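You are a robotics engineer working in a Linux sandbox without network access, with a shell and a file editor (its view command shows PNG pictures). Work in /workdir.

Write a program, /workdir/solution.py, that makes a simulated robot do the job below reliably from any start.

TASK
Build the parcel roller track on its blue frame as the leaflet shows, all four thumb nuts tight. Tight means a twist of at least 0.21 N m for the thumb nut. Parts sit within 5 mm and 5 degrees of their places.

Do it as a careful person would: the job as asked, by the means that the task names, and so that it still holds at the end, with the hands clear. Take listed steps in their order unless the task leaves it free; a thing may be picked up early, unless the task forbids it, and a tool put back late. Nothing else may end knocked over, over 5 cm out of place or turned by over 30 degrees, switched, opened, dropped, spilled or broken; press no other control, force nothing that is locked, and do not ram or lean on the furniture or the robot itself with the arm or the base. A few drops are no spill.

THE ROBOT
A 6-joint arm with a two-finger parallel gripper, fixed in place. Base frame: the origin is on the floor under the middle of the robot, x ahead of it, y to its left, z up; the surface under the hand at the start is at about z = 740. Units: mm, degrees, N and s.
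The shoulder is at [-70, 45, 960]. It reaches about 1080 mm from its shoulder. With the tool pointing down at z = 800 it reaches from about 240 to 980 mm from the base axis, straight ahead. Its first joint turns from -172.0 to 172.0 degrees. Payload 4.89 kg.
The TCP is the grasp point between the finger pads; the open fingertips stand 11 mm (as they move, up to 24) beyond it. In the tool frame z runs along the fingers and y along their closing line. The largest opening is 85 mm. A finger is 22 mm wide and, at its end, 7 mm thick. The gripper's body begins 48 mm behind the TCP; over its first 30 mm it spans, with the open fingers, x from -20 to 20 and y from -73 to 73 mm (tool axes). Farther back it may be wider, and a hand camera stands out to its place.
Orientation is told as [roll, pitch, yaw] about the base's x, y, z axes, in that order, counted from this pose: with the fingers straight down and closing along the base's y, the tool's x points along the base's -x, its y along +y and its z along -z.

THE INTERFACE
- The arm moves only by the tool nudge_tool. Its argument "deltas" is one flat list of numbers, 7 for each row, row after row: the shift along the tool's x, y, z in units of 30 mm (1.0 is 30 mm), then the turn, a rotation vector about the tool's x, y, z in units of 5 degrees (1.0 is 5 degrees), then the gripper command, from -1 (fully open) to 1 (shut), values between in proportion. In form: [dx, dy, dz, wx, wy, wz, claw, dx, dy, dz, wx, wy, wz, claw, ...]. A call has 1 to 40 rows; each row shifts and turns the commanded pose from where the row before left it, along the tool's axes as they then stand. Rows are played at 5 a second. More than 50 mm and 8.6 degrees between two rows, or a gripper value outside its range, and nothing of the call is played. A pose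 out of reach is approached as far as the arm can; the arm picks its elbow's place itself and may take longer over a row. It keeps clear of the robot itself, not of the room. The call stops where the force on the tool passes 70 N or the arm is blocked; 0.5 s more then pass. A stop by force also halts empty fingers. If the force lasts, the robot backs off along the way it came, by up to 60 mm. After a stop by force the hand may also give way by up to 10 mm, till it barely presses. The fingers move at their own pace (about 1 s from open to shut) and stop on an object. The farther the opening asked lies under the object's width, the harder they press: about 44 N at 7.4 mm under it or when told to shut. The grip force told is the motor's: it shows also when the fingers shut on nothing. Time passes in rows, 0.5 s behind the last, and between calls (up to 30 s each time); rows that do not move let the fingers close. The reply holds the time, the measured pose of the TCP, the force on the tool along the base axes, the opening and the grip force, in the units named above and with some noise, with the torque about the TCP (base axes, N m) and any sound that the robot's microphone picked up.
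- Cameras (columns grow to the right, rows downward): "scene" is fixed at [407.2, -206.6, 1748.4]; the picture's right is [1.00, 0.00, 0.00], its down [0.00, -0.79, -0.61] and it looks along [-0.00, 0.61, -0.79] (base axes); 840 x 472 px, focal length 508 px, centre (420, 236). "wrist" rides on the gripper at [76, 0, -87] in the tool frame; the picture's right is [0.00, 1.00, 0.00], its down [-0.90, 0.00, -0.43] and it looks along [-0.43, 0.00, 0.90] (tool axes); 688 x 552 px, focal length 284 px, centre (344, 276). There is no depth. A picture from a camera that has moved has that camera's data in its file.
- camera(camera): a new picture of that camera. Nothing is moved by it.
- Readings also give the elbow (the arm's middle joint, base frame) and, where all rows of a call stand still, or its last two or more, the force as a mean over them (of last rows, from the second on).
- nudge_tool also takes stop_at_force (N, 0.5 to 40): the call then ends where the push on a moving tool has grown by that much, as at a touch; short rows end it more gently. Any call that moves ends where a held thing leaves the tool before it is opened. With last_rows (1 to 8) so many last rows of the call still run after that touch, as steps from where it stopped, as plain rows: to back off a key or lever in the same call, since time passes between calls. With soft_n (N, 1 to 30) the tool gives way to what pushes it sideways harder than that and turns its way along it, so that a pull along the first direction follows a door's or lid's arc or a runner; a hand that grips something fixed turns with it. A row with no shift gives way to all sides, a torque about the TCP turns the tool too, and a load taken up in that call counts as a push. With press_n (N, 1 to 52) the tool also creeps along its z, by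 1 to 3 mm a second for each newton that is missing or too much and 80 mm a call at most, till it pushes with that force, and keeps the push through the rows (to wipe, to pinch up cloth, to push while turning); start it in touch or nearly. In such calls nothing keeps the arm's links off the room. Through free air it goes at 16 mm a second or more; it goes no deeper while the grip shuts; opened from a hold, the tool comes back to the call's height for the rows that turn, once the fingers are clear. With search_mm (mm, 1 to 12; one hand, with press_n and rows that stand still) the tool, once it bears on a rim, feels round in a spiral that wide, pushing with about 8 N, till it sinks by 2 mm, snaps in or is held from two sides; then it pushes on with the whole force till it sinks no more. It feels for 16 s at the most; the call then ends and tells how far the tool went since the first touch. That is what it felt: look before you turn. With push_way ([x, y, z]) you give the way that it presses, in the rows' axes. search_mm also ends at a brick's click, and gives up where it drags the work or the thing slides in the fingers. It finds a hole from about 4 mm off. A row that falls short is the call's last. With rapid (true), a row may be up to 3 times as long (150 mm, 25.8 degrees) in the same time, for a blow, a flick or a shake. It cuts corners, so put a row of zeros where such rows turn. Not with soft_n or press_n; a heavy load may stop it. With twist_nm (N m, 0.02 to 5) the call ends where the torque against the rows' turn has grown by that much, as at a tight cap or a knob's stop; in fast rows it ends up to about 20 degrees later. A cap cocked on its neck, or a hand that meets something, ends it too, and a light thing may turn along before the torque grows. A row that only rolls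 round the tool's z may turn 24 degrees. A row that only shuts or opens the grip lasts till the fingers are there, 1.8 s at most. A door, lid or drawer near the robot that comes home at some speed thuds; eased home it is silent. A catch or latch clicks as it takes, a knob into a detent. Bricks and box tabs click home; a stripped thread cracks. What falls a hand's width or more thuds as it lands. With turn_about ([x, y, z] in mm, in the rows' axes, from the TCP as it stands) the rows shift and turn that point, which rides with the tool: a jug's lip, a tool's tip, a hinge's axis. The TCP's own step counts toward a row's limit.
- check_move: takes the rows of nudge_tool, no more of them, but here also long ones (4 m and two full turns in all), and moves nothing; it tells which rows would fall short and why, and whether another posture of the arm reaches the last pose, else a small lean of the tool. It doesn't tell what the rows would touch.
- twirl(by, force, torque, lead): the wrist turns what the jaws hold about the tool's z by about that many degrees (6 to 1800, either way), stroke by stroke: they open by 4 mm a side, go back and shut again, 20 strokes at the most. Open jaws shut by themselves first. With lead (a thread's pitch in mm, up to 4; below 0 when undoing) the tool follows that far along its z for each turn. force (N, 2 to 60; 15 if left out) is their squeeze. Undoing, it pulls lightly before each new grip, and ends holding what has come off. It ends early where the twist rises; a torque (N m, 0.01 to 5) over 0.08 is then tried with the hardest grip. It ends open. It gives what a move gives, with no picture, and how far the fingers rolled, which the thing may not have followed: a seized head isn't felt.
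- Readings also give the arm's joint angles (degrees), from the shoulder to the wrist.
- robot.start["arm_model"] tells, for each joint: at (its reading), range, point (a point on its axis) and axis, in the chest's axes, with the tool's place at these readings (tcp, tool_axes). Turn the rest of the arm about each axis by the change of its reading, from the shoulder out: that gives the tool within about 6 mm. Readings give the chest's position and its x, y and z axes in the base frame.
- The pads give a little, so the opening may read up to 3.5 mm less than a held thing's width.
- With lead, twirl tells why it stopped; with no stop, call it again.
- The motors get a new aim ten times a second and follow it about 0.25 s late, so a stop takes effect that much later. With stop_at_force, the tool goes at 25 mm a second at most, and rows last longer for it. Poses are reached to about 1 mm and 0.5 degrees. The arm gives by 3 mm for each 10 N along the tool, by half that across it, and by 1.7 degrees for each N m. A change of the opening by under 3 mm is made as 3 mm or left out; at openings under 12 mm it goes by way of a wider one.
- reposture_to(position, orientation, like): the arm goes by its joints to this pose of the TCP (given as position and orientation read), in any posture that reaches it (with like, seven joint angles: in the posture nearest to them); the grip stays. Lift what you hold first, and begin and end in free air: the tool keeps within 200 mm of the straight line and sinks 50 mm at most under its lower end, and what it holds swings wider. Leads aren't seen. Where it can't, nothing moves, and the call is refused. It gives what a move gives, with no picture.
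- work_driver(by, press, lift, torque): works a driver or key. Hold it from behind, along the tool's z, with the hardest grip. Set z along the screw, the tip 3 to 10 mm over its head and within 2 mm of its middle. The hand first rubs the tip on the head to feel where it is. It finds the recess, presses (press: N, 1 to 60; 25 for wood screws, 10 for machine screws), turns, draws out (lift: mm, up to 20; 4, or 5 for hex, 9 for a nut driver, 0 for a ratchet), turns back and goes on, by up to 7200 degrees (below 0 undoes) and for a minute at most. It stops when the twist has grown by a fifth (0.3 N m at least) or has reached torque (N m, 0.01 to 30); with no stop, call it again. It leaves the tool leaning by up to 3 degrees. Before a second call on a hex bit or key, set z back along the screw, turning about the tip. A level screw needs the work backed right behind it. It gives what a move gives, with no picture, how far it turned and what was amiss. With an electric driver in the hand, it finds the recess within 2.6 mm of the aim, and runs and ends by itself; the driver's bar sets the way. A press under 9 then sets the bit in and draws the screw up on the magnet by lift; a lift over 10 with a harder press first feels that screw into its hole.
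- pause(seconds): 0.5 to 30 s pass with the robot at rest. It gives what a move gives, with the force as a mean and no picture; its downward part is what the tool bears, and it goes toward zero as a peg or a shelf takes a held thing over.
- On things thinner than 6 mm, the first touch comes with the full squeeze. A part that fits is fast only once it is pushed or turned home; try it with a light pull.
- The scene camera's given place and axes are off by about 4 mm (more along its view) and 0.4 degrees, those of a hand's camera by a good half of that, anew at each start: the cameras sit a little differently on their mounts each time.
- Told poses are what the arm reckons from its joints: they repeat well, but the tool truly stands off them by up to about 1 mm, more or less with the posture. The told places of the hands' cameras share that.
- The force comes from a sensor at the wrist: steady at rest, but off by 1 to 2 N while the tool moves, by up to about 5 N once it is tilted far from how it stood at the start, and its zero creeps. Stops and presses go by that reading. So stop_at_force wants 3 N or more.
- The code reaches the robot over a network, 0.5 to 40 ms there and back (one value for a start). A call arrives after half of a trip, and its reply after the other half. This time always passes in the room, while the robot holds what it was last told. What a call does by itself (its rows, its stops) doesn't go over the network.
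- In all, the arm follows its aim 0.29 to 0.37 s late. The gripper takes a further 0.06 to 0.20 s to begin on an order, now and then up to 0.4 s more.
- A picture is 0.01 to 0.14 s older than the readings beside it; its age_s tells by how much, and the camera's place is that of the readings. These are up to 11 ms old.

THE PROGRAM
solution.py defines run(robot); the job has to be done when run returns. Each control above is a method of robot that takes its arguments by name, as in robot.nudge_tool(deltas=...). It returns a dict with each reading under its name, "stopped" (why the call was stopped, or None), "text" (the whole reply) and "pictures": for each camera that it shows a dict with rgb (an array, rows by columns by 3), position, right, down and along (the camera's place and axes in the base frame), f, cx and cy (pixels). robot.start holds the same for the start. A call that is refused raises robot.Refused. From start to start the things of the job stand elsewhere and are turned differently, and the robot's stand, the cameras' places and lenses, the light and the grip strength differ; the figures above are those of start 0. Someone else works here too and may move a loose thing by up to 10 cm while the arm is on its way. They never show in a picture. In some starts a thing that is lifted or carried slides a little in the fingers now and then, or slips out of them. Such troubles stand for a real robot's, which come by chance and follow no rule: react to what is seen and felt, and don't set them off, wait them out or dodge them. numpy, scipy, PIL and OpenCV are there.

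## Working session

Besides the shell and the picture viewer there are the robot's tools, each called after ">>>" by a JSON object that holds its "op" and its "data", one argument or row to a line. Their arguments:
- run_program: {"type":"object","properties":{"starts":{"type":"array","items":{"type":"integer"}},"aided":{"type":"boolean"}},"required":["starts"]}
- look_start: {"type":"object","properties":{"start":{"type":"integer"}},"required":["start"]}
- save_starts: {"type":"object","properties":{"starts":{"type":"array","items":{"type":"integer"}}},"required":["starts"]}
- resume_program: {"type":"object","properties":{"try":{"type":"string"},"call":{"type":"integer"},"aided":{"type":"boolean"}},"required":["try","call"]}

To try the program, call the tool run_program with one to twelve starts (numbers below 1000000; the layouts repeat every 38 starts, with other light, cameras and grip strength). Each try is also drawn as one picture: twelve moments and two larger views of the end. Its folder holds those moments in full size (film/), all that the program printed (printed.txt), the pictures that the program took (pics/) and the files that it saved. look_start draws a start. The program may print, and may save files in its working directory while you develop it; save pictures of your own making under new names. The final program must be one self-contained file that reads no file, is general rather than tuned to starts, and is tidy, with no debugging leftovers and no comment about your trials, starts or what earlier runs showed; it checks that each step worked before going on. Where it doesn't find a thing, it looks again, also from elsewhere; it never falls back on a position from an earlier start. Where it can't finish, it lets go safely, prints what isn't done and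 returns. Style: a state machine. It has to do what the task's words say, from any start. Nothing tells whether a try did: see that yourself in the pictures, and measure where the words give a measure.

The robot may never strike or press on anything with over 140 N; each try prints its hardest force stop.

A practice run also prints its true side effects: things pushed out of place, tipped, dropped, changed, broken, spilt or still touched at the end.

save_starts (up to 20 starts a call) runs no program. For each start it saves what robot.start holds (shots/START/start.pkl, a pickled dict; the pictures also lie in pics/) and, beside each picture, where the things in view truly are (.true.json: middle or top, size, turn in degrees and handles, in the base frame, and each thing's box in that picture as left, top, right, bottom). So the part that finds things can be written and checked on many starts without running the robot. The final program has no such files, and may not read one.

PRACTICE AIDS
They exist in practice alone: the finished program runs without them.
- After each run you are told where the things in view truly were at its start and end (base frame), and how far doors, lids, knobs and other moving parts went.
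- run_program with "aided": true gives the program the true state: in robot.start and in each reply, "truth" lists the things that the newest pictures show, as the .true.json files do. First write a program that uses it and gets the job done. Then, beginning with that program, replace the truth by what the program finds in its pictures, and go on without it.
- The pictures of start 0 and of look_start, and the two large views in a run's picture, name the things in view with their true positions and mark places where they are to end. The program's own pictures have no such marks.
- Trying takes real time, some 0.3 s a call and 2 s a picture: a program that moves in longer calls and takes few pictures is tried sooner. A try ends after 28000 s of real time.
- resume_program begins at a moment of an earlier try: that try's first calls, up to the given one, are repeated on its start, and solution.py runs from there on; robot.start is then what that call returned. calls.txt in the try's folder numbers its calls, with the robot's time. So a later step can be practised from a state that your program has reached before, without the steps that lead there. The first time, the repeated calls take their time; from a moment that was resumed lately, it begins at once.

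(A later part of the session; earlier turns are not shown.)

```bash
cd /workdir; ls; wc -l src/*.py; cat mk.sh; ls runs | tail -15
```

```text
arm0.py
ba.py
cal.pkl
core0.py
data.py
dev_extra.py
dev_tail.py
drop_extra.py
e1.py
e2.py
e3.py
e4.py
ed.py
exphead.py
first.py
flip_extra.py
keep
lg.py
lint.py
mk.sh
mkdev.py
o1.py
o2.py
o3.py
o4.py
o5.py
o6.py
o7.py
o8.py
p1.py
p2.py
p3.py
p4.py
p5.py
pics
rough.pkl
rs.py
runs
sh.py
shots
slips.py
sol.py
solution.py
src
start0
t1.py
t10.py
t11.py
t11_after.txt
t11_after2.txt
t11_before.txt
t11_post.txt
t11_pre.txt
t12.py
t13.py
t14.py
t15.py
t16.py
t17.py
t18.py
t19.py
t2.py
t20.py
t21.py
t22.py
t23.py
t24.py
t25.py
t26.py
t27.py
t28.py
t29.py
t3.py
t30.py
t31.py
t32.py
t33.py
t34.py
t35.py
t36.py
t37.py
t38.py
t39.py
t4.py
t40.py
t41.py
t42.py
t43.py
t44.py
t45.py
t46.py
t47.py
t48.py
t49.py
t5.py
t50.py
t51.py
t52.py
t53.py
t54.py
t55.py
t56.py
t57.py
t58.py
t59.py
t6.py
t60.py
t7.py
t8.py
t9.py
toss_extra.py
truth_dump.py
util.py
v
  121 src/a_geometry.py
  161 src/b_models.py
  103 src/c_vision.py
  153 src/d_fit.py
  301 src/e_search.py
  269 src/f_plan.py
  101 src/g_arm.py
  219 src/h_bench.py
  410 src/i_job.py
 1838 total
cd /workdir; python3 - <<'X'
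import glob,re
s=''.join(open(f).read() for f in sorted(glob.glob('src/[a-z]_*.py')))
s=re.sub(r'\n{4,}','\n\n\n',s)
s=re.sub(r'(\n    [^\n]*)\n\n(# ----------)',r'\1\n\n\n\2',s)
open('sol.py','w').write(s)
X
048_start265
048_start266
048_start267
049_start260
050_start214
050_start215
050_start216
050_start217
050_start218
050_start219
050_start220
050_start221
050_start222
050_start223
x260
```

```bash
cd /workdir; cat src/i_job.py
```

```text
# ------------------------------------------------------------------------------------ the job
# Views are hand poses in the frame's axes: x, y, z, yaw, pitch.

FRAME_VIEWS = [(0, 30, 210, 90, 0), (130, 0, 170, 0, 0), (0, -60, 150, 90, -20), (-130, 0, 170, 180, 0),
               (0, -10, 190, 90, 20)]
BENCH_VIEWS = [(-350, -110, 230, 90, 8), (-350, 60, 230, 90, 0), (-300, 190, 200, 110, -20),
               (0, 120, 220, 90, -15), (370, 150, 230, 90, -5), (370, -80, 230, 90, 5)]
CLOSER_VIEWS = [(380, -40, 170, 150, 0), (330, 200, 180, 60, -15), (120, -110, 170, 30, 0),
                (-120, -110, 170, 150, 0), (-380, -60, 170, 30, 0), (-330, 150, 170, 60, -20),
                (0, 0, 170, 0, 0)]
HOVER = {BRAKE: 22, STEEL: 22, BAR: 41, NUT: 21, STOP: 34}
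RETRY_SHIFTS = [(0, 0, 0), (0, 0, 0), (0, 0.8, 0.2), (0, -0.8, -0.2), (1, 0, -0.3), (-1, 0, 0.3)]
NUT_TORQUE, NUT_PITCH = 0.3, 1.25
MOST_STEPS, MOST_MISHAPS, MOST_DRAGS = 300, 16, 6


class Job:
    """Each state is a method that does one step, checks it and returns the next state."""

    def __init__(self, robot):
        self.robot, self.arm = robot, Arm(robot)
        self.bench = None
        self.views, self.swivels = [], itertools.cycle((0, 40, -40))
        self.part = self.seat = self.grasp = self.hold = self.in_hand = None
        self.in_doubt, self.drags = False, 0

    def run(self):
        state, mishaps = self.find_frame, 0
        for _ in range(MOST_STEPS):
            try:
                state = state()
            except (Mishap, self.robot.Refused) as mishap:
                print(f"{state.__name__}: {mishap}")
                state, mishaps = self.recover, mishaps + 1
            if state == self.finish or mishaps == MOST_MISHAPS:
                break
        with suppress(Mishap, self.robot.Refused):
            self.finish()

    # ---- helpers

    def riders(self):
        """Points on the hand and on what it holds, in the tool's axes."""
        points = hand_wire(round(self.arm.opening))
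        if self.in_hand is not None:
            points = np.vstack([points, apply(self.in_hand, self.part.shape.hull.wire)])
        return points

    def travel(self, goal):
        waypoints = route(self.arm.aim, goal, self.riders(), self.bench.things(), self.bench.frame)
        if waypoints is None:
            raise Mishap("there is no free way past the leaflet")
        self.arm.move(*waypoints, pace=45 if self.in_hand is None else 30)

    def tour(self, stations):
        """Takes a picture at each station, or as near to it as the arm safely gets."""
        views = []
        self.arm.set_claw(WIDE_OPEN)
        for station in stations:
            tool = self.bench.frame @ hand(*station)
            for _ in range(30):
                if Posture(tool).sound and headroom(tool, hand_wire(85), self.bench.things()) > 15:
                    with suppress(OutOfReach):
                        self.travel(tool)
                    views.append(self.arm.look())
                    break
                tool = eased(tool)
        return views

    def back_off(self, rest=0):
        """Draws the empty hand out along its fingers, and lifts it till it clears the low things."""
        aim = self.arm.aim
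        rise = raised(aim, self.riders())[2, 3] - aim[2, 3]
        if rise > 1:
            drawn = aim @ shift(z=max(rise / aim[2, 2], -DRAW_BACK))
            try:
                self.arm.move(drawn, raised(drawn, self.riders()), rest=rest)
            except OutOfReach:
                self.arm.move(eased(eased(eased(raised(self.arm.aim, self.riders())))), pace=15)

    def holding(self):
        return self.in_hand is not None and abs(self.arm.opening - width(self.part.shape, self.in_hand)) < 4

    def draggable(self):
        return self.part.fallen and self.drags < MOST_DRAGS and self.bench.dragging(self.part)

    def let_go(self, margin):
        self.arm.grip(width(self.part.shape, self.in_hand) + margin)
        self.in_hand = None

    def measure_in_hand(self):
        """Looks how the part sits in the fingers. Returns the picture, or None if it doesn't tell."""
        view, shape = self.arm.look(), self.part.shape
        if not self.holding():
            raise Mishap(f"the {shape.name} is not in the fingers")
        spread = {NUT: (4, 0.5, 3, 0.1, 1, 0.1), BAR: (6, 0.5, 2, 0.1, 4, 0.5),
                  STOP: (5, 0.5, 5, 0.3, 4, 0.5)}.get(shape, (6, 0.5, 2, 0, 4, 0.5))
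        if abs(self.in_hand[1, 2]) > 0.7:
            spread = np.take(spread, (0, 2, 1, 3, 5, 4))
        result = fit(shape, view.tool @ self.in_hand, [view], np.minimum(spread, 0.3), (2, 2))
        slid = settle(shape, view.tool @ self.in_hand, [view], [], spread)
        if slid.agreement > result.agreement + 0.1:
            result = slid
        if result.agreement < 0.55:
            return None
        self.in_hand = inv(view.tool) @ result.pose
        self.part.pose = result.pose
        return view

    def seating(self):
        """The tool pose that seats the held part, from a new picture of it and of the frame."""
        bench, shape, view = self.bench, self.part.shape, self.measure_in_hand()
        if view is None:
            raise Mishap(f"the {shape.name} isn't seen well in the fingers")
        if shape is NUT and (norm(self.in_hand[:2, 3]) > 1.8 or self.in_hand[2, 2] > -0.998):
            raise Mishap("the thumb nut sits askew in the fingers")
        others = [thing for thing in bench.things() if thing.shape not in (FRAME, WALLS)]
        frame = fit(FRAME, bench.frame, [view], (0.3, 0.3, 0.01, 0.01, 0.01, 0.05), (3, 2), others).pose
        options = seatings(shape, self.in_hand, frame @ inv(bench.frame) @ self.seat.pose)
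        tool = min(options, key=lambda option: norm(gap(self.arm.pose, option)[3:]), default=None)
        if tool is None or norm(gap(self.arm.pose, tool)[3:]) > 30:
            raise Mishap(f"the arm can't seat the {shape.name} as it is held")
        return tool

    # ---- states

    def find_frame(self):
        scene = self.robot.start["pictures"]["scene"]
        found = guesses(FRAME, [View(scene, bench_white(scene))], self.arm.pose[:3, 3], 800)
        bearing = np.degrees(np.arctan2(*self.arm.pose[1::-1, 3]))
        for swing in 0, 0, 15, -30:
            if found and not swing:
                bearing = np.degrees(np.arctan2(*found[0][1][1::-1, 3]))
            lookout = turn(z=bearing + swing) @ hand(560, 0, BENCH_Z + 320, 0)
            self.arm.move(shift(z=lookout[2, 3] - self.arm.aim[2, 3]) @ self.arm.aim, lookout)
            scene = self.robot.camera(camera="scene")["pictures"]["scene"]
            views = [View(scene, bench_white(scene)), self.arm.look(balance=True)]
            found = guesses(FRAME, views, lookout[:3, 3], 800)
            if found and found[0][0] > 0.65:
                frame = found[0][1]
                self.bench = Bench(frame if frame[:2, 1] @ frame[:2, 3] > 0 else frame @ turn(z=180))
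                return self.calibrate
        raise Mishap("the blue frame isn't in sight")

    def calibrate(self):
        """Fits the frame and the camera's seat on its mount to pictures from several sides."""
        self.arm.move(self.bench.frame @ hand(0, 0, 290, 90))
        self.arm.look(balance=True)
        self.views = self.tour(FRAME_VIEWS)
        play = (3, 3, 3, 0.3, 0.3, 0.3)
        rough = fit(FRAME, self.bench.frame, self.views, SEARCHES[FRAME].spread, (20, 14, 9, 6), (), play)
        fine = fit(FRAME, on_bench(rough.pose), self.views, (20, 20, 1, 0.1, 0.1, 3), (4, 3, 2, 2),
                   [Thing(BOLTS, rough.pose)], play)
        if fine.agreement < 0.5:
            self.bench = None
            raise Mishap("the frame doesn't match its model")
        self.arm.mount = self.arm.mount @ rough.mount @ fine.mount
        self.bench = Bench(fine.pose)
        self.bench.discover([LEAFLET], self.views)
        return self.survey

    def survey(self):
        """Maps the loose parts, from more sides if one is lacking."""
        bench, views = self.bench, self.views or self.tour(FRAME_VIEWS)
        self.views, self.in_doubt = [], False
        swivel = next(self.swivels)
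        closer = [(x, y, z, yaw + swivel, pitch) for x, y, z, yaw, pitch in CLOSER_VIEWS]
        for stations in BENCH_VIEWS, closer:
            views += self.tour(stations)
            bench.review(views)
            bench.discover([LEAFLET, CRADLE, *reversed(PARTS)], views)
            lacking = {shape for shape in PARTS if bench.lacking(shape) > 0}
            if not lacking:
                break
        bench.fallen |= lacking
        return self.choose

    def choose(self):
        """Picks the next part: first those that are in the way, then by the leaflet."""
        bench, now = self.bench, self.arm.pose
        if not bench.open_seats():
            return self.finish
        self.grasp = None
        for self.part in bench.loose:
            if seat := bench.stud_under(self.part):
                self.seat = seat
                return self.approach
        self.seat = bench.open_seats()[0]
        shape = self.seat.shape

        def walled_in_later(part):
            later = bench.fixed + bench.built_before(part.shape)
            return rests(part.shape, part.pose) and choose_grasp(part, later, now)[0] is None

        wanted = [part for part in bench.loose if part.shape is shape]
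        inside = [part for part in bench.loose if bench.inside_frame(part)]
        blockers = [part for part in bench.loose
                    if part in inside or (part.fallen if part in wanted else walled_in_later(part))]
        urgent = [part for part in blockers if part in wanted and inside in ([], [part])]
        neighbours = [part for part in bench.loose if any(part.distance(other.skin) < 20 for other in wanted)]
        stopovers = bench.useful_stopovers(self.seat, now)
        if any(map(lies_flat, wanted)) and not stopovers:
            return self.finish
        clearing = [([part for part in blockers if part not in wanted], None), (urgent, self.seat),
                    *((blockers, stopover) for stopover in stopovers), (blockers, None)]
        fetching = [(wanted, self.seat), (wanted, None), (neighbours, None)]
        for errands, wedged in (clearing, inside), (fetching, wanted):
            for parts, seat in errands:
                costs = [bench.grasp_for(part, seat, now)[1] for part in parts]
                if min(costs, default=np.inf) < np.inf:
                    self.part, self.seat = parts[int(np.argmin(costs))], seat
                    return self.approach
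            for self.part in wedged:
                if self.draggable():
                    return self.drag
        raise Mishap(f"no {shape.name} can be taken")

    def drag(self):
        """Draws a part that lies where it can't be gripped to a place where it can."""
        arm, shape = self.arm, self.part.shape
        self.drags += 1
        first, last = self.bench.dragging(self.part)
        arm.set_claw(DRAG_OPENINGS[shape])
        self.travel(shift(z=45) @ first)
        if not arm.feel(shift(z=-4) @ first, 5):
            raise Mishap(f"the fingertips don't find the {shape.name}")
        arm.play(path(first, last, 6 if shape is STOP else 2, 4), press_n=10 if shape is STOP else 6)
        arm.aim = arm.pose
        self.back_off()
        return self.survey

    def approach(self):
        """Comes to the part in two steps, measuring it and its neighbours at each."""
        arm, bench, part = self.arm, self.bench, self.part
        stage = 0
        for _ in range(8):
            self.grasp, _ = bench.grasp_for(part, self.seat, arm.pose, self.grasp)
            if self.grasp is None:
                self.back_off()
                return self.choose
            self.hold = self.grasp.on(part)
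            far, near = lookouts(self.hold)
            error = gap(near if stage == 2 else far, arm.pose)
            if max(norm(error[:2]), norm(error[3:])) > (22 if stage < 2 else 12 if part.fallen else 6):
                self.back_off()
                stage = 0
            if stage == 2:
                return self.take
            if stage == 0:
                self.travel(far)
            else:
                arm.set_claw(self.grasp.opening)
                arm.move(far, near, pace=25, rest=3)
            view = arm.look()
            if not bench.follow(part, view):
                raise Mishap(f"the {part.shape.name} isn't where it was")
            bench.refresh(view, part)
            stage += 1
        raise Mishap(f"the {part.shape.name} can't be approached")

    def take(self):
        arm, part, tool = self.arm, self.part, self.hold
        arm.set_claw(self.grasp.opening)
        arm.move(tool @ shift(z=gap(tool, arm.aim)[2]), rest=1)
        touched = arm.feel(tool, 8)
        short = gap(arm.pose, tool)[2] if touched else 0
        if short > self.grasp.slack:
            if self.draggable():
                self.bench.failed_holds.append(tool)
                self.back_off()
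                return self.drag
            raise Mishap(f"the fingers met something beside the {part.shape.name}")
        arm.move(tool @ shift(z=-max(0, short - 1)))
        part.pose = part.pose @ self.grasp.spin
        self.in_hand = inv(arm.pose) @ part.pose
        self.in_hand[1, 3] = 0
        arm.grip(0)
        if not self.holding():
            raise Mishap(f"the fingers closed to {arm.opening:.0f} mm on the {part.shape.name}")
        return self.start_thread if self.bench.stud_under(part) else self.lift

    def lift(self):
        start = self.arm.aim
        if self.arm.feel(shift(z=35) @ start, 20):
            self.arm.move(start)
            self.let_go(10)
            raise Mishap(f"the {self.part.shape.name} doesn't come free")
        self.hold = None
        self.arm.move(self.arm.aim)
        if self.in_hand[2, 2] < -0.8:
            self.measure_in_hand()
        return self.carry if self.seat else self.park

    def park(self):
        """Sets the held part down out of the way, and upright if it had fallen over."""
        arm = self.arm
        tool, rest = self.bench.parking(self.part, self.in_hand, arm.pose)
        self.travel(raised(tool, self.riders()))
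        arm.move(shift(z=25) @ tool, pace=25, rest=0)
        arm.feel(shift(z=-1.5) @ tool, 4, pace=4)
        self.part.pose = rest
        self.part.fallen = lies_flat(self.part)
        self.let_go(5 if leans(tool) else 10)
        if leans(tool):
            self.in_doubt = True
            arm.move(withdrawn(arm.aim), pace=4, rest=0)
        self.back_off()
        return self.survey if self.in_doubt else self.choose

    def carry(self):
        options = self.bench.seatings(self.seat, self.in_hand)
        if not options:
            raise Mishap(f"the arm can't seat the {self.part.shape.name} as it is held")
        now, best = Posture(self.arm.pose).roll, -45 if self.part.shape is NUT else 0
        rolls = np.array([Posture(option).roll for option in options])
        tool = options[np.argmin(abs(rolls - now) / 2 + abs(rolls - best))]
        self.travel(raised(tool, self.riders()))
        return self.set_in

    def set_in(self):
        """Lowers the part into its seat by feel; where it catches, tries again a little aside."""
        arm, shape = self.arm, self.part.shape
        for x, y, yaw in RETRY_SHIFTS:
            arm.move(shift(z=HOVER[shape]) @ self.seating(), pace=25)
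            tool = self.seating() @ self.in_hand @ shift(x, y) @ turn(z=yaw) @ inv(self.in_hand)
            arm.move(shift(z=HOVER[shape] - 5) @ tool, pace=2, rest=0)
            arm.feel(shift(z=-1.5) @ tool, 6, pace=3)
            short = arm.pose[2, 3] - tool[2, 3]
            if short < {NUT: 11.5, BAR: 2.5, STOP: 3.5}.get(shape, 4.5):
                if shape is NUT:
                    return self.start_thread
                self.let_go(6)
                return self.check
            arm.move(shift(z=HOVER[shape] + 12) @ tool, pace=12)
        raise Mishap(f"the {shape.name} doesn't go in")

    def start_thread(self):
        """Turns the nut onto its thread without letting go, and tries it with a light pull."""
        arm = self.arm
        axis = arm.aim @ self.in_hand
        arm.play([axis @ turn(z=-8 * row) @ inv(self.in_hand) for row in range(16)], press_n=5, twist_nm=0.1)
        arm.aim = on_thread = arm.pose
        arm.feel(shift(z=8) @ on_thread, 10, pace=2)
        if arm.pose[2, 3] > on_thread[2, 3] + 3:
            raise Mishap("the thumb nut hasn't caught its thread")
        arm.move(on_thread)
        self.in_hand = None
        return self.tighten

    def tighten(self):
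        for _ in range(5):
            if stopped := self.arm.twirl(by=1440, force=20, torque=NUT_TORQUE, lead=NUT_PITCH):
                break
        if "torque asked" not in str(stopped):
            raise Mishap(f"the thumb nut isn't tight: {stopped}")
        return self.check

    def check(self):
        """Looks whether the part that was let go sits in its seat."""
        bench, part = self.bench, self.part
        self.back_off(rest=2)
        bench.loose.remove(part)
        pose = bench.in_seat(self.seat, [self.arm.look()])
        if pose is None or pose[2, 3] > self.seat.place[2] + 4:
            bench.fallen.add(part.shape)
            raise Mishap(f"the {part.shape.name} isn't seen in its seat")
        if self.seat in bench.stopovers:
            bench.loose.append(Thing(STOP, pose, fallen=True))
        else:
            bench.fitted.append(self.seat)
        return self.choose

    def recover(self):
        """Frees the hand after a mishap, and takes stock anew."""
        self.in_doubt = True
        if self.hold is not None:
            self.bench.failed_holds.append(self.hold)
            self.hold = None
        if self.holding() and self.seat:
            self.seat = None
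            return self.lift
        self.free_hand()
        return self.survey if self.bench else self.find_frame

    def free_hand(self):
        if self.holding():
            self.arm.feel(shift(z=BENCH_Z - apply(self.arm.aim, self.riders())[:, 2].min()) @ self.arm.aim, 5)
        if self.in_hand is not None:
            self.bench.fallen.add(self.part.shape)
            self.let_go(10)
        self.back_off()

    def finish(self):
        """Takes the hand clear of the work and tells what is left undone."""
        seats = self.bench.open_seats() if self.bench else None
        if seats is None:
            print("Nothing is built: the blue frame wasn't found.")
        elif seats:
            print("Not fitted:", ", ".join(seat.shape.name for seat in seats))
        else:
            print("The track is built and its four thumb nuts are tight.")
        self.free_hand()
        if self.bench:
            self.tour(FRAME_VIEWS[:1])


def run(robot):
    Job(robot).run()
```

```bash
cd /workdir; cat src/f_plan.py src/h_bench.py
```

```text
# ------------------------------------------------------------------------------------ planning

SHOULDER = np.array([60.0, 0.0, 960.0])
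POLE_SWING = -106.0
UP = np.array([0.0, 0.0, 1.0])
TRAVEL_Z = BENCH_Z + 103
DRAW_BACK = 46.0
DRAG_OPENINGS = {BRAKE: 45, STEEL: 45, BAR: 45, NUT: 0, STOP: 45}


class Posture:
    """How the arm stands for a tool pose: its stretch, its wrist's roll and balls along its links."""

    def __init__(self, tool):
        along = tool[:3, 2]
        wrist = tool[:3, 3] - 242 * along - SHOULDER
        self.radius = norm(wrist[:2])
        swing = np.arctan2(wrist[1], wrist[0]) - np.arcsin(min(1, 134 / self.radius))
        left = np.array([-np.sin(swing), np.cos(swing), 0])
        ahead = unit(np.cross(along, left))
        forearm = wrist - 134 * left - 100 * ahead
        self.swing, self.span = np.degrees(swing), norm(forearm)
        self.roll = np.degrees(np.arctan2(tool[:3, 1] @ ahead, -tool[:3, 0] @ ahead))
        self.balls = SHOULDER + [wrist + 60 * along, wrist, wrist - 100 * ahead, forearm + 67 * left,
                                 forearm, 0.9 * forearm + 15 * UP]
        self.sound = (175 < self.span < 803 and self.radius > 255 and abs(self.roll) < 165
                      and self.swing > POLE_SWING and self.balls[1:, 2].min() > BENCH_Z + 140)


def eased(tool):
    """A tool pose moved a little way from the nearest limit of the arm's reach."""
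    posture = Posture(tool)
    if posture.swing < POLE_SWING + 2:
        return turn(z=1.5) @ tool
    return shift(*tool[:2, 3] * (0.02 if posture.radius < 350 else -0.01)) @ tool


def path(start, goal, pace, swing=8.4):
    """Poses along a straight line, turning the way round that the wrist allows."""
    first, last = Posture(start), Posture(goal)
    wanted = (last.swing - first.swing) - (last.roll - first.roll)
    yaw = wanted + wrap(heading(goal @ turn(z=90)) - heading(start @ turn(z=90)) - wanted)
    tilt = gap(start, turn(z=-yaw) @ goal)[3:]
    line = goal[:3, 3] - start[:3, 3]
    count = int(max(norm(line) / pace, (abs(yaw) + norm(tilt)) / swing)) + 1
    poses = [turn(z=yaw * part) @ start @ turn(*tilt * part) for part in np.arange(1, count + 1) / count]
    for k, pose in enumerate(poses, 1):
        pose[:3, 3] = start[:3, 3] + line * k / count
    return poses


@lru_cache(maxsize=None)
def hand_wire(opening):
    return np.vstack([solid.wire for solid in finger_solids(opening) + PALM])


@lru_cache(maxsize=None)
def swept_hand(opening, behind):
    """The hand's solids, drawn out backward by behind."""
    return [Solid(np.vstack([solid.corners, solid.corners - behind * UP]))
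            for solid in finger_solids(opening) + PALM]


@lru_cache(maxsize=None)
def pad_corners(*openings):
    return np.vstack([solid.corners for opening in openings for solid in finger_solids(opening)[:2]])


def headroom(tool, points, things):
    """The room between the tall things and the arm, with points that ride on the tool."""
    points, balls = apply(tool, points), Posture(tool).balls
    return min(min(thing.distance(points), thing.distance(balls) - 56)
               for thing in things if thing.shape in (LEAFLET, WALLS))


def finger_room(tool, opening, obstacles, behind=0):
    """The room between the hand, on its way in along its axis, and a cloud of obstacle points."""
    points = apply(inv(tool), obstacles)
    points = points[(abs(points[:, :2] - (30, 0)) < 90).all(1) & (points[:, 2] < 36)]
    room = 12.0
    for solid in swept_hand(opening, behind):
        near = ((points > solid.corners.min(0) - room) & (points < solid.corners.max(0) + room)).all(1)
        room = solid.distance(points[near]).min(initial=room)
    return room


def raised(tool, points):
    """The tool's pose lifted, if need be, till points that ride on it pass over the low things."""
    return shift(z=max(0, TRAVEL_Z - apply(tool, points)[:, 2].min())) @ tool


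def route(start, goal, points, things, frame):
    """Waypoints that keep clear of the leaflet: the straight way, or one bent toward the robot."""
    def drawn_in(tool):
        return shift(*-frame[:3, 1] * np.clip(apply(inv(frame), tool[:3, 3])[1] + 20, 0, None)) @ tool

    def room(waypoints):
        poses = [pose for a, b in zip([start, *waypoints], waypoints) for pose in path(a, b, 35, 15)]
        return min(15, *(headroom(pose, points, things) for pose in poses))

    first, last = raised(start, points), raised(goal, points)
    sag = shift(z=max(raised(pose, points)[2, 3] - pose[2, 3] for pose in path(first, last, 50, 15)))
    first, last = sag @ first, sag @ last
    best, most = None, -np.inf
    for middle in [], [drawn_in(first)], [drawn_in(last)], [drawn_in(first), drawn_in(last)]:
        waypoints = [first, *middle, last, goal]
        if (free := room(waypoints)) > most + 1:
            best, most = waypoints, free
        if most >= 15:
            break
    return best if most > min(0, room([start]) - 1) else None


def width(shape, in_hand):
    """How wide a part is between the fingers."""
    upright, sideways = {BAR: (20, 20), NUT: (27, 18), STOP: (8, WIDE_OPEN)}.get(shape, (28, 28))
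    return sideways if abs(in_hand[1, 2]) > 0.7 else upright


def setting_down(shape, in_hand):
    """How a held part is let go so that it comes to rest upright, or a quarter turn nearer to that.

    Returns the tool's attitude, the part's attitude at rest, and the quarter turns still lacking.
    """
    if width(shape, in_hand) == WIDE_OPEN:
        rest = turn(x=-90 * np.sign(in_hand[2, 1]))
        return rest @ inv(shift(*-in_hand[:3, 3]) @ in_hand), rest, 0
    most_tilt, topples = (52, 40) if shape is BAR else (45, 25)
    angle = np.degrees(np.arccos(np.clip(-in_hand[2, 2], -1, 1)))
    axis = unit(np.cross(UP, in_hand[:3, 2]))
    quarters = max(0, int(np.ceil((angle - most_tilt - topples) / 90)))
    angle -= 90 * quarters
    rest = HAND_DOWN @ turn(*axis * angle) @ shift(*-in_hand[:3, 3]) @ in_hand
    return HAND_DOWN @ turn(*axis * np.clip(angle, -most_tilt, most_tilt)), rest, quarters


def leans(tool):
    return tool[2, 2] > -0.77


def withdrawn(tool):
    """Where a leaning hand goes, level with the bench, so that what it let go can topple upright."""
    return shift(*-15 * unit(tool[:2, 2]), 1) @ tool if leans(tool) else tool


@dataclass
class Grasp:
    """A way to hold a part: spin turns the part onto itself, and tool is the tool's pose on it then.

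    The slack is how far the fingers may stay short of that pose.
    """
    spin: np.ndarray
    tool: np.ndarray
    width: int
    opening: int
    slack: float
    cost: float
    fit_for_seat: bool

    def on(self, part):
        return part.pose @ self.spin @ self.tool


def holds(shape):
    """Rows of (offset from the middle, roll, pitch, how far the fingertips reach past the middle)."""
    pitches = 0, -10, 10, -20, 20, -30, 30
    if shape in ROLLERS:
        return [*itertools.product((0, -15, 15, -30, 30, -45, 45, -56, 56), (0,), pitches, (8, 5, 3)),
                *itertools.product((0, -30, 30, -56, 56), (0,), (0, -20, 20), (0, -3))]
    if shape is BAR:
        return [*itertools.product((18, 35, 55, 75, 100), (0,), pitches, (3, 0)),
                *itertools.product((0, 25, 50, 75, 100), (-90, 90), (0,), (-4,))]
    if shape is NUT:
        overturned = [sign * pitch for pitch in range(45, 181, 15) for sign in (1, -1)]
        return [*itertools.product((0, -4, -8), (0,), pitches, (5, 1)),
                *itertools.product((0,), (0,), overturned, (5, 1)),
                *itertools.product((0,), (-90, 90), (0,), (3, -2, -5))]
    slanted = [sign * pitch for pitch in (42, 47, 52, 60, 66, 90, 135, 180) for sign in (1, -1)]
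    return [*itertools.product((0, -20, 20), (0,), pitches, (-12, -22)),
            *itertools.product((0,), (0,), slanted, (-26,)),
            *itertools.product((-25, -10, 5), (-90, 90), (45,), (-8.3,)),
            *itertools.product((-25, -10), (-90, 90), (30,), (-4.2,))]


@lru_cache(maxsize=None)
def grasps(shape):
    """The ways to hold a shape, each with a cost for how awkward it is."""
    spins = [turn(z=yaw) for yaw in range(0, 360, 45 if shape is NUT else 180)]
    if shape in ROLLERS or shape is BAR:
        rolls = (0, 180) if shape is BAR else (0, -8, 8, -16, 16, -22, 22, -30, 30, -38, 38)
        spins = [spin @ turn(x=roll) for spin in spins for roll in rolls]
    margins = {BAR: (12, 6), NUT: (12, 6), STOP: (22, 12)}.get(shape, (10, 6))
    found, best_depth = [], holds(shape)[0][3]
    for offset, roll, pitch, depth in holds(shape):
        tool = shift(-offset) @ turn(x=roll) @ HAND_DOWN @ turn(y=pitch)
        across = width(shape, inv(tool))
        tool = tool @ shift(z=depth - fingertip(across))
        cost = ((offset / (2.4 if shape is NUT else 15)) ** 2 + min(abs(pitch) / 20, 2) ** 2
                + 0.6 * abs(best_depth - depth) + 40 * setting_down(shape, inv(tool))[2])
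        exact = {NUT: pitch == roll == offset == 0, BAR: offset < 60 and abs(pitch + roll) <= 20,
                 STOP: True}.get(shape, depth > 0)
        openings = sorted({min(across + margin, WIDE_OPEN) for margin in margins}, reverse=True)
        slack = max(2.5, depth + (3 if shape is BAR else -2))
        found += [Grasp(spin, tool, across, opening, slack, cost + 1.5 * rank, exact)
                  for spin in spins for rank, opening in enumerate(openings)]
    return found


def ranked_grasps(part):
    """The grasps that come from above, as (cost, grasp), the easiest first."""
    ranked, resting = [], rests(part.shape, part.pose)
    floor = min(BENCH_Z, part.skin[:, 2].min())
    for grasp in grasps(part.shape):
        if grasp.width == WIDE_OPEN and not resting:
            continue
        tool = grasp.on(part)
        tilt = np.degrees(np.arccos(np.clip(-tool[2, 2], -1, 1)))
        if tilt < 50 and apply(tool, pad_corners(grasp.opening, grasp.width))[:, 2].min() > floor + 2:
            ranked.append((grasp.cost + (tilt / 11) ** 2, grasp))
    return sorted(ranked, key=lambda entry: entry[0])


def cloud(things, centre):
    """Points on the things round a place."""
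    points = np.vstack([thing.skin for thing in things if thing.shape is not WALLS])
    return points[norm(points[:, :2] - centre[:2], axis=1) < 240]


def lookouts(tool):
    """The far and the near pose from which the hand looks at what it is about to take."""
    near = tool @ shift(z=-DRAW_BACK)
    return shift(z=80) @ near, near


def grasp_room(tool, opening, things, obstacles):
    """The least room that the hand has on its way to a grasp; below zero if the arm can't make it."""
    stations = tool, shift(z=35) @ tool, *lookouts(tool), shift(z=25) @ lookouts(tool)[0]
    if not all(Posture(station).sound for station in stations):
        return -np.inf
    room = finger_room(tool, opening, obstacles, 60)
    if room > 0:
        room = min(room, *(headroom(station, hand_wire(opening), things) / 3 for station in stations))
    return room


def seatings(shape, in_hand, seat):
    """The tool poses that bring a held part to its seat."""
    poses = [seat @ turn(z=yaw) @ inv(in_hand) for yaw in range(0, 360, 45 if shape is NUT else 180)]
    return [pose for pose in poses
            if all(Posture(station).sound for station in (pose, lookouts(pose)[1], shift(z=110) @ pose))]


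def choose_grasp(part, things, now, surcharge=lambda grasp: 0):
    """The easiest grasp that has room, or None, with its cost."""
    obstacles, roll = cloud(things, part.place), Posture(now).roll
    best, least = None, np.inf
    for cost, grasp in ranked_grasps(part):
        if cost > least:
            break
        room = grasp_room(grasp.on(part), grasp.opening, things, obstacles)
        if room > 0.3:
            posture = Posture(grasp.on(part))
            cost += (1.5 * max(0, 4 - room) ** 2 + abs(posture.roll - roll) / 200
                     + max(0, posture.span - 780) / 12 + max(0, POLE_SWING + 3 - posture.swing) * 2)
            if cost < least and (cost := cost + surcharge(grasp)) < least:
                best, least = grasp, cost
    return best, least


# ------------------------------------------------------------------------------------ the bench


class Bench:
    """What is known of the work place: the frame, the props, and the loose and the fitted parts."""

    def __init__(self, frame):
        self.frame = frame
        self.fixed = [Thing(shape, frame) for shape in (FRAME, BOLTS, WALLS)]
        self.seats = [Thing(shape, frame @ seat) for shape, seat in SEATS]
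        self.stopovers = [Thing(STOP, frame @ pose) for pose in STOPOVERS]
        self.props, self.loose, self.fitted = [], [], []
        self.fallen, self.failed_holds = set(), []

    def things(self, *besides):
        every = self.fixed + self.props + self.loose + self.fitted
        return [thing for thing in every if thing not in besides]

    def lacking(self, shape):
        return PARTS.get(shape, 1) - sum(thing.shape is shape for thing in self.things())

    def open_seats(self):
        return [seat for seat in self.seats if seat not in self.fitted]

    def in_seat(self, seat, views):
        """The pose of the part that the views show in a seat, or None. A nut may stand higher."""
        others = self.things(seat)
        if seat.shape is NUT:
            result = settle(NUT, seat.pose @ shift(z=4), views, others, (0.7, 0.7, 6, 0.1, 0.1, 20))
        else:
            play = (1.5, 1, 2, 1.5, 1, 1) if seat.shape is STOP else (1.5, 0.5, 0.5, 0, 0.2, 0.2)
            result = confirm(seat, views, others, play)
        there = (result.share if seat.shape is BAR else result.agreement) > 0.55 and result.marks > 20
        return result.pose if there and abs(gap(seat.pose, result.pose)[:2]).max() < 4 else None

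    def review(self, views):
        """Forgets the loose parts that aren't where they were, and notes what sits in the next seats.

        The slotted block is light, so it is measured anew as well.
        """
        for part in list(self.loose):
            result = confirm(part, views, self.things(part), sliding(part.shape, part.pose, 1.5))
            if convincing(part.shape, result):
                part.pose = result.pose
            else:
                self.loose.remove(part)
        for block in (prop for prop in self.props if prop.shape is STOP_STAND):
            for found in find(STOP_STAND, views, block.place, 100, self.things(block), 1):
                block.pose = found.pose
        seats = self.open_seats()
        for seat in seats:
            if seat.shape is seats[0].shape and not occupied(seat.shape, seat.pose, self.loose):
                if (pose := self.in_seat(seat, views)) is not None and seat.shape is NUT:
                    self.loose.append(Thing(NUT, pose))
                elif pose is not None:
                    self.fitted.append(seat)

    def stud_under(self, part):
        """The open seat on whose stud a nut stands, or None."""
        if part.shape is NUT and part.pose[2, 2] > 0.99:
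            for seat in self.open_seats():
                if seat.shape is NUT and (abs(gap(seat.pose, part.pose)[:3]) < (3, 3, 12)).all():
                    return seat
        return None

    def discover(self, shapes, views):
        """Adds the things of these shapes that the views show and that aren't known yet."""
        for shape in shapes:
            if shape in self.fallen and self.lacking(shape) > 0:
                self.loose += find_fallen(shape, views, self.things(), self.lacking(shape))
            if (lacking := self.lacking(shape)) > 0:
                middle, radius = ((0, 230, 0), 220) if shape is LEAFLET else ((0, 100, 0), 680)
                found = find(shape, views, apply(self.frame, middle), radius, self.things(), lacking)
                (self.loose if shape in PARTS else self.props).extend(found)
                if shape is STOP and found:
                    self.props = [prop for prop in self.props if prop.shape is not STOP_STAND]
                    self.props.append(Thing(STOP_STAND, on_bench(found[0].pose)))

    def follow(self, part, view):
        """Measures a loose part anew, and looks round if it was moved. Returns whether it was seen."""
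        others = self.things(part)
        play = sliding(part.shape, part.pose, 8)
        result = settle(part.shape, part.pose, [view], others, play)
        if part.fallen and result.agreement < 0.8:
            tipped = settle(part.shape, part.pose, [view], others, FALLEN[part.shape].spread)
            if tipped.agreement > result.agreement + 0.1:
                result = tipped
        if part.fallen and (part.shape is NUT or lies_flat(part)):
            flipped = settle(part.shape, part.pose @ turn(x=180), [view], others, play)
            if flipped.agreement > result.agreement + 0.04:
                result = flipped
        sure = result.marks > 25 and (result.agreement > 0.7 or result.share > 0.95)
        found = [] if sure or part.fallen else find(part.shape, [view], part.place, 150, others, 1)
        if sure or found or convincing(part.shape, result):
            part.pose = found[0].pose if found else result.pose
            return True
        return False

    def refresh(self, view, *besides):
        """Follows the loose parts that a picture should show but doesn't."""
        for part in self.loose:
            if part not in besides and norm(part.place[:2] - view.pose[:2, 3]) < 280:
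                play = sliding(part.shape, part.pose, 2)
                result = fit(part.shape, part.pose, [view], play, (4, 2), self.things(part))
                if result.marks > 30 and result.agreement < 0.3:
                    self.follow(part, view)

    def inside_frame(self, part):
        points = apply(inv(self.frame) @ part.pose, part.shape.solids[0].wire)
        return (abs(points[:, :2]) < (183, 96)).all(1).any()

    def built_before(self, shape):
        """The parts that may stand on the frame when one of this shape is fetched."""
        last = max(index for index, seat in enumerate(self.seats) if seat.shape is shape)
        return self.seats[:last]

    def grasp_for(self, part, seat, now, begun=None):
        """The best grasp that brings a part to a seat (or anywhere, without one), with its cost.

        A grasp already begun is favoured, and those like one that failed are shunned.
        """
        def surcharge(grasp):
            if seat and not (grasp.fit_for_seat and self.seatings(seat, inv(grasp.tool))):
                return np.inf
            offsets = [inv(failed) @ grasp.on(part) for failed in self.failed_holds]
            failures = sum(norm(offset[:3, 3]) < 20 and abs(offset.diagonal()).min() > 0.99
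                           for offset in offsets)
            return 6 * failures + 5 * (begun is not None and grasp is not begun)

        same = self.loose if part in self.stopovers else [part]
        return choose_grasp(part, self.things(*same), now, surcharge)

    def seatings(self, seat, in_hand):
        things, across = self.fixed + self.props + self.fitted, width(seat.shape, in_hand)
        obstacles = cloud(things, seat.place)
        return [tool for tool in seatings(seat.shape, in_hand, seat.pose)
                if finger_room(tool, across, obstacles) > 0 and headroom(tool, hand_wire(across), things) > 5]

    def useful_stopovers(self, seat, now):
        """The stopovers from which the end stop can be brought to its seat."""
        return [stopover for stopover in self.stopovers
                if seat.shape is STOP and self.grasp_for(stopover, seat, now)[0]]

    def dragging(self, part):
        """How the fingertips, pressed on a fallen part, draw it into the open, or None if they can't.

        Returns the tool's first and last pose. A roller rolls, and so goes only half as far.
        """
        shape, others, flat = part.shape, self.things(part), lies_flat(part)
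        pose, opening = laid(shape, part.pose) if flat else part.pose, DRAG_OPENINGS[shape]
        skin, obstacles = Thing(shape, pose).skin, cloud(others, part.place)
        top = skin[norm(skin[:, :2] - pose[:2, 3], axis=1) < 12, 2].max() + fingertip(opening)
        tools = [hand(*pose[:2, 3], top, heading(pose) + yaw) for yaw in ((0, 180) if flat else (90, 270))]
        tools = [tool for tool in tools if grasp_room(tool, opening, others, obstacles) > 0]
        if not tools:
            return None
        first = min(tools, key=lambda tool: abs(Posture(tool).roll))
        in_hand = inv(first) @ pose

        def clearance(tool):
            points = apply(tool @ in_hand, shape.solids[0].wire)
            return min(thing.distance(points) for thing in others)

        def passable(last):
            way = path(first, last, 15, 15)
            return len(way) > 1 and all(clearance(tool) > least for tool in way)

        least = min(clearance(first), 3) - 1
        if flat:
            return first, self.parking(part, in_hand, first, (5,), passable)[0]
        rolls, ends = shape in ROLLERS, [(np.inf, None)]
        for move in circle(20, 2, heading(first)) if rolls else circle(20, 8, heading(self.frame)):
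            if passable(last := shift(*move) @ first):
                moved = Thing(shape, shift(*move / (2 if rolls else 1)) @ pose)
                ends.append((choose_grasp(moved, others, first)[1], (first, last)))
        return min(ends, key=lambda end: end[0])[1]

    def parking(self, part, in_hand, now, margins=(18, 8), passable=lambda tool: True):
        """The nearest free place for a held part, from where it can be taken well later on.

        Returns the tool's pose for letting go and the part's pose at rest.
        """
        shape, others, across = part.shape, self.things(part), width(part.shape, in_hand)
        later = others + [seat for seat in self.built_before(shape) if seat not in others]
        keep_off = [thing for thing in later if thing.shape not in (BOLTS, WALLS)]
        tool, rest, _ = setting_down(shape, in_hand)
        lowest = apply(tool, np.vstack([apply(in_hand, shape.hull.corners), hand_wire(across)]))[:, 2].min()
        tool = shift(*-(tool @ in_hand)[:2, 3], -lowest) @ tool
        rest = shift(z=-apply(rest, shape.hull.corners)[:, 2].min()) @ rest
        least, easiest = ranked_grasps(Thing(shape, shift(z=BENCH_Z) @ rest))[0]
        stopovers = self.useful_stopovers(self.seats[-1], now) if across == WIDE_OPEN else []

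        def surcharge(grasp):
            leads_on = not stopovers or any(self.seatings(seat, inv(grasp.tool)) for seat in stopovers)
            return 0 if leads_on and grasp.fit_for_seat >= easiest.fit_for_seat else np.inf

        def roomy(last):
            obstacles, opening = cloud(others, last[:3, 3]), min(across + 10, WIDE_OPEN)
            return all(grasp_room(pose, opening, others, obstacles) > 3 for pose in (last, withdrawn(last)))

        here, bearing = apply(inv(self.frame), part.place)[:2], heading(inv(self.frame) @ now @ turn(z=90))
        yaws = (bearing, *range(0, 360, 15 if leans(tool) else 90))
        spots = sorted(itertools.product(range(-460, 500, 20), range(-180, 320, 20), yaws),
                       key=lambda spot: norm(spot[:2] - here) + abs(wrap(spot[2] - bearing)))
        for margin, (x, y, yaw) in itertools.product(margins, spots):
            spot = shift(x, y) @ turn(z=yaw - heading(tool @ turn(z=90)))
            outline = apply(spot @ rest, shape.hull.corners)
            if outline[:, 1].min() < BENCH_FRONT + 30 or abs(outline[:, 0]).max() > BENCH_X - 40:
                continue
            spot = on_bench(self.frame) @ spot
            parked = Thing(shape, spot @ rest)
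            points = apply(parked.pose, shape.hull.wire)
            clearances = (thing.shape.hull.distance(apply(inv(thing.pose), points)) for thing in keep_off)
            if (all(clearance.min() > margin for clearance in clearances) and passable(spot @ tool)
                    and roomy(spot @ tool) and choose_grasp(parked, later, now, surcharge)[1] < least + 4):
                return spot @ tool, parked.pose
        raise Mishap(f"there is no free place for the {shape.name}")
```

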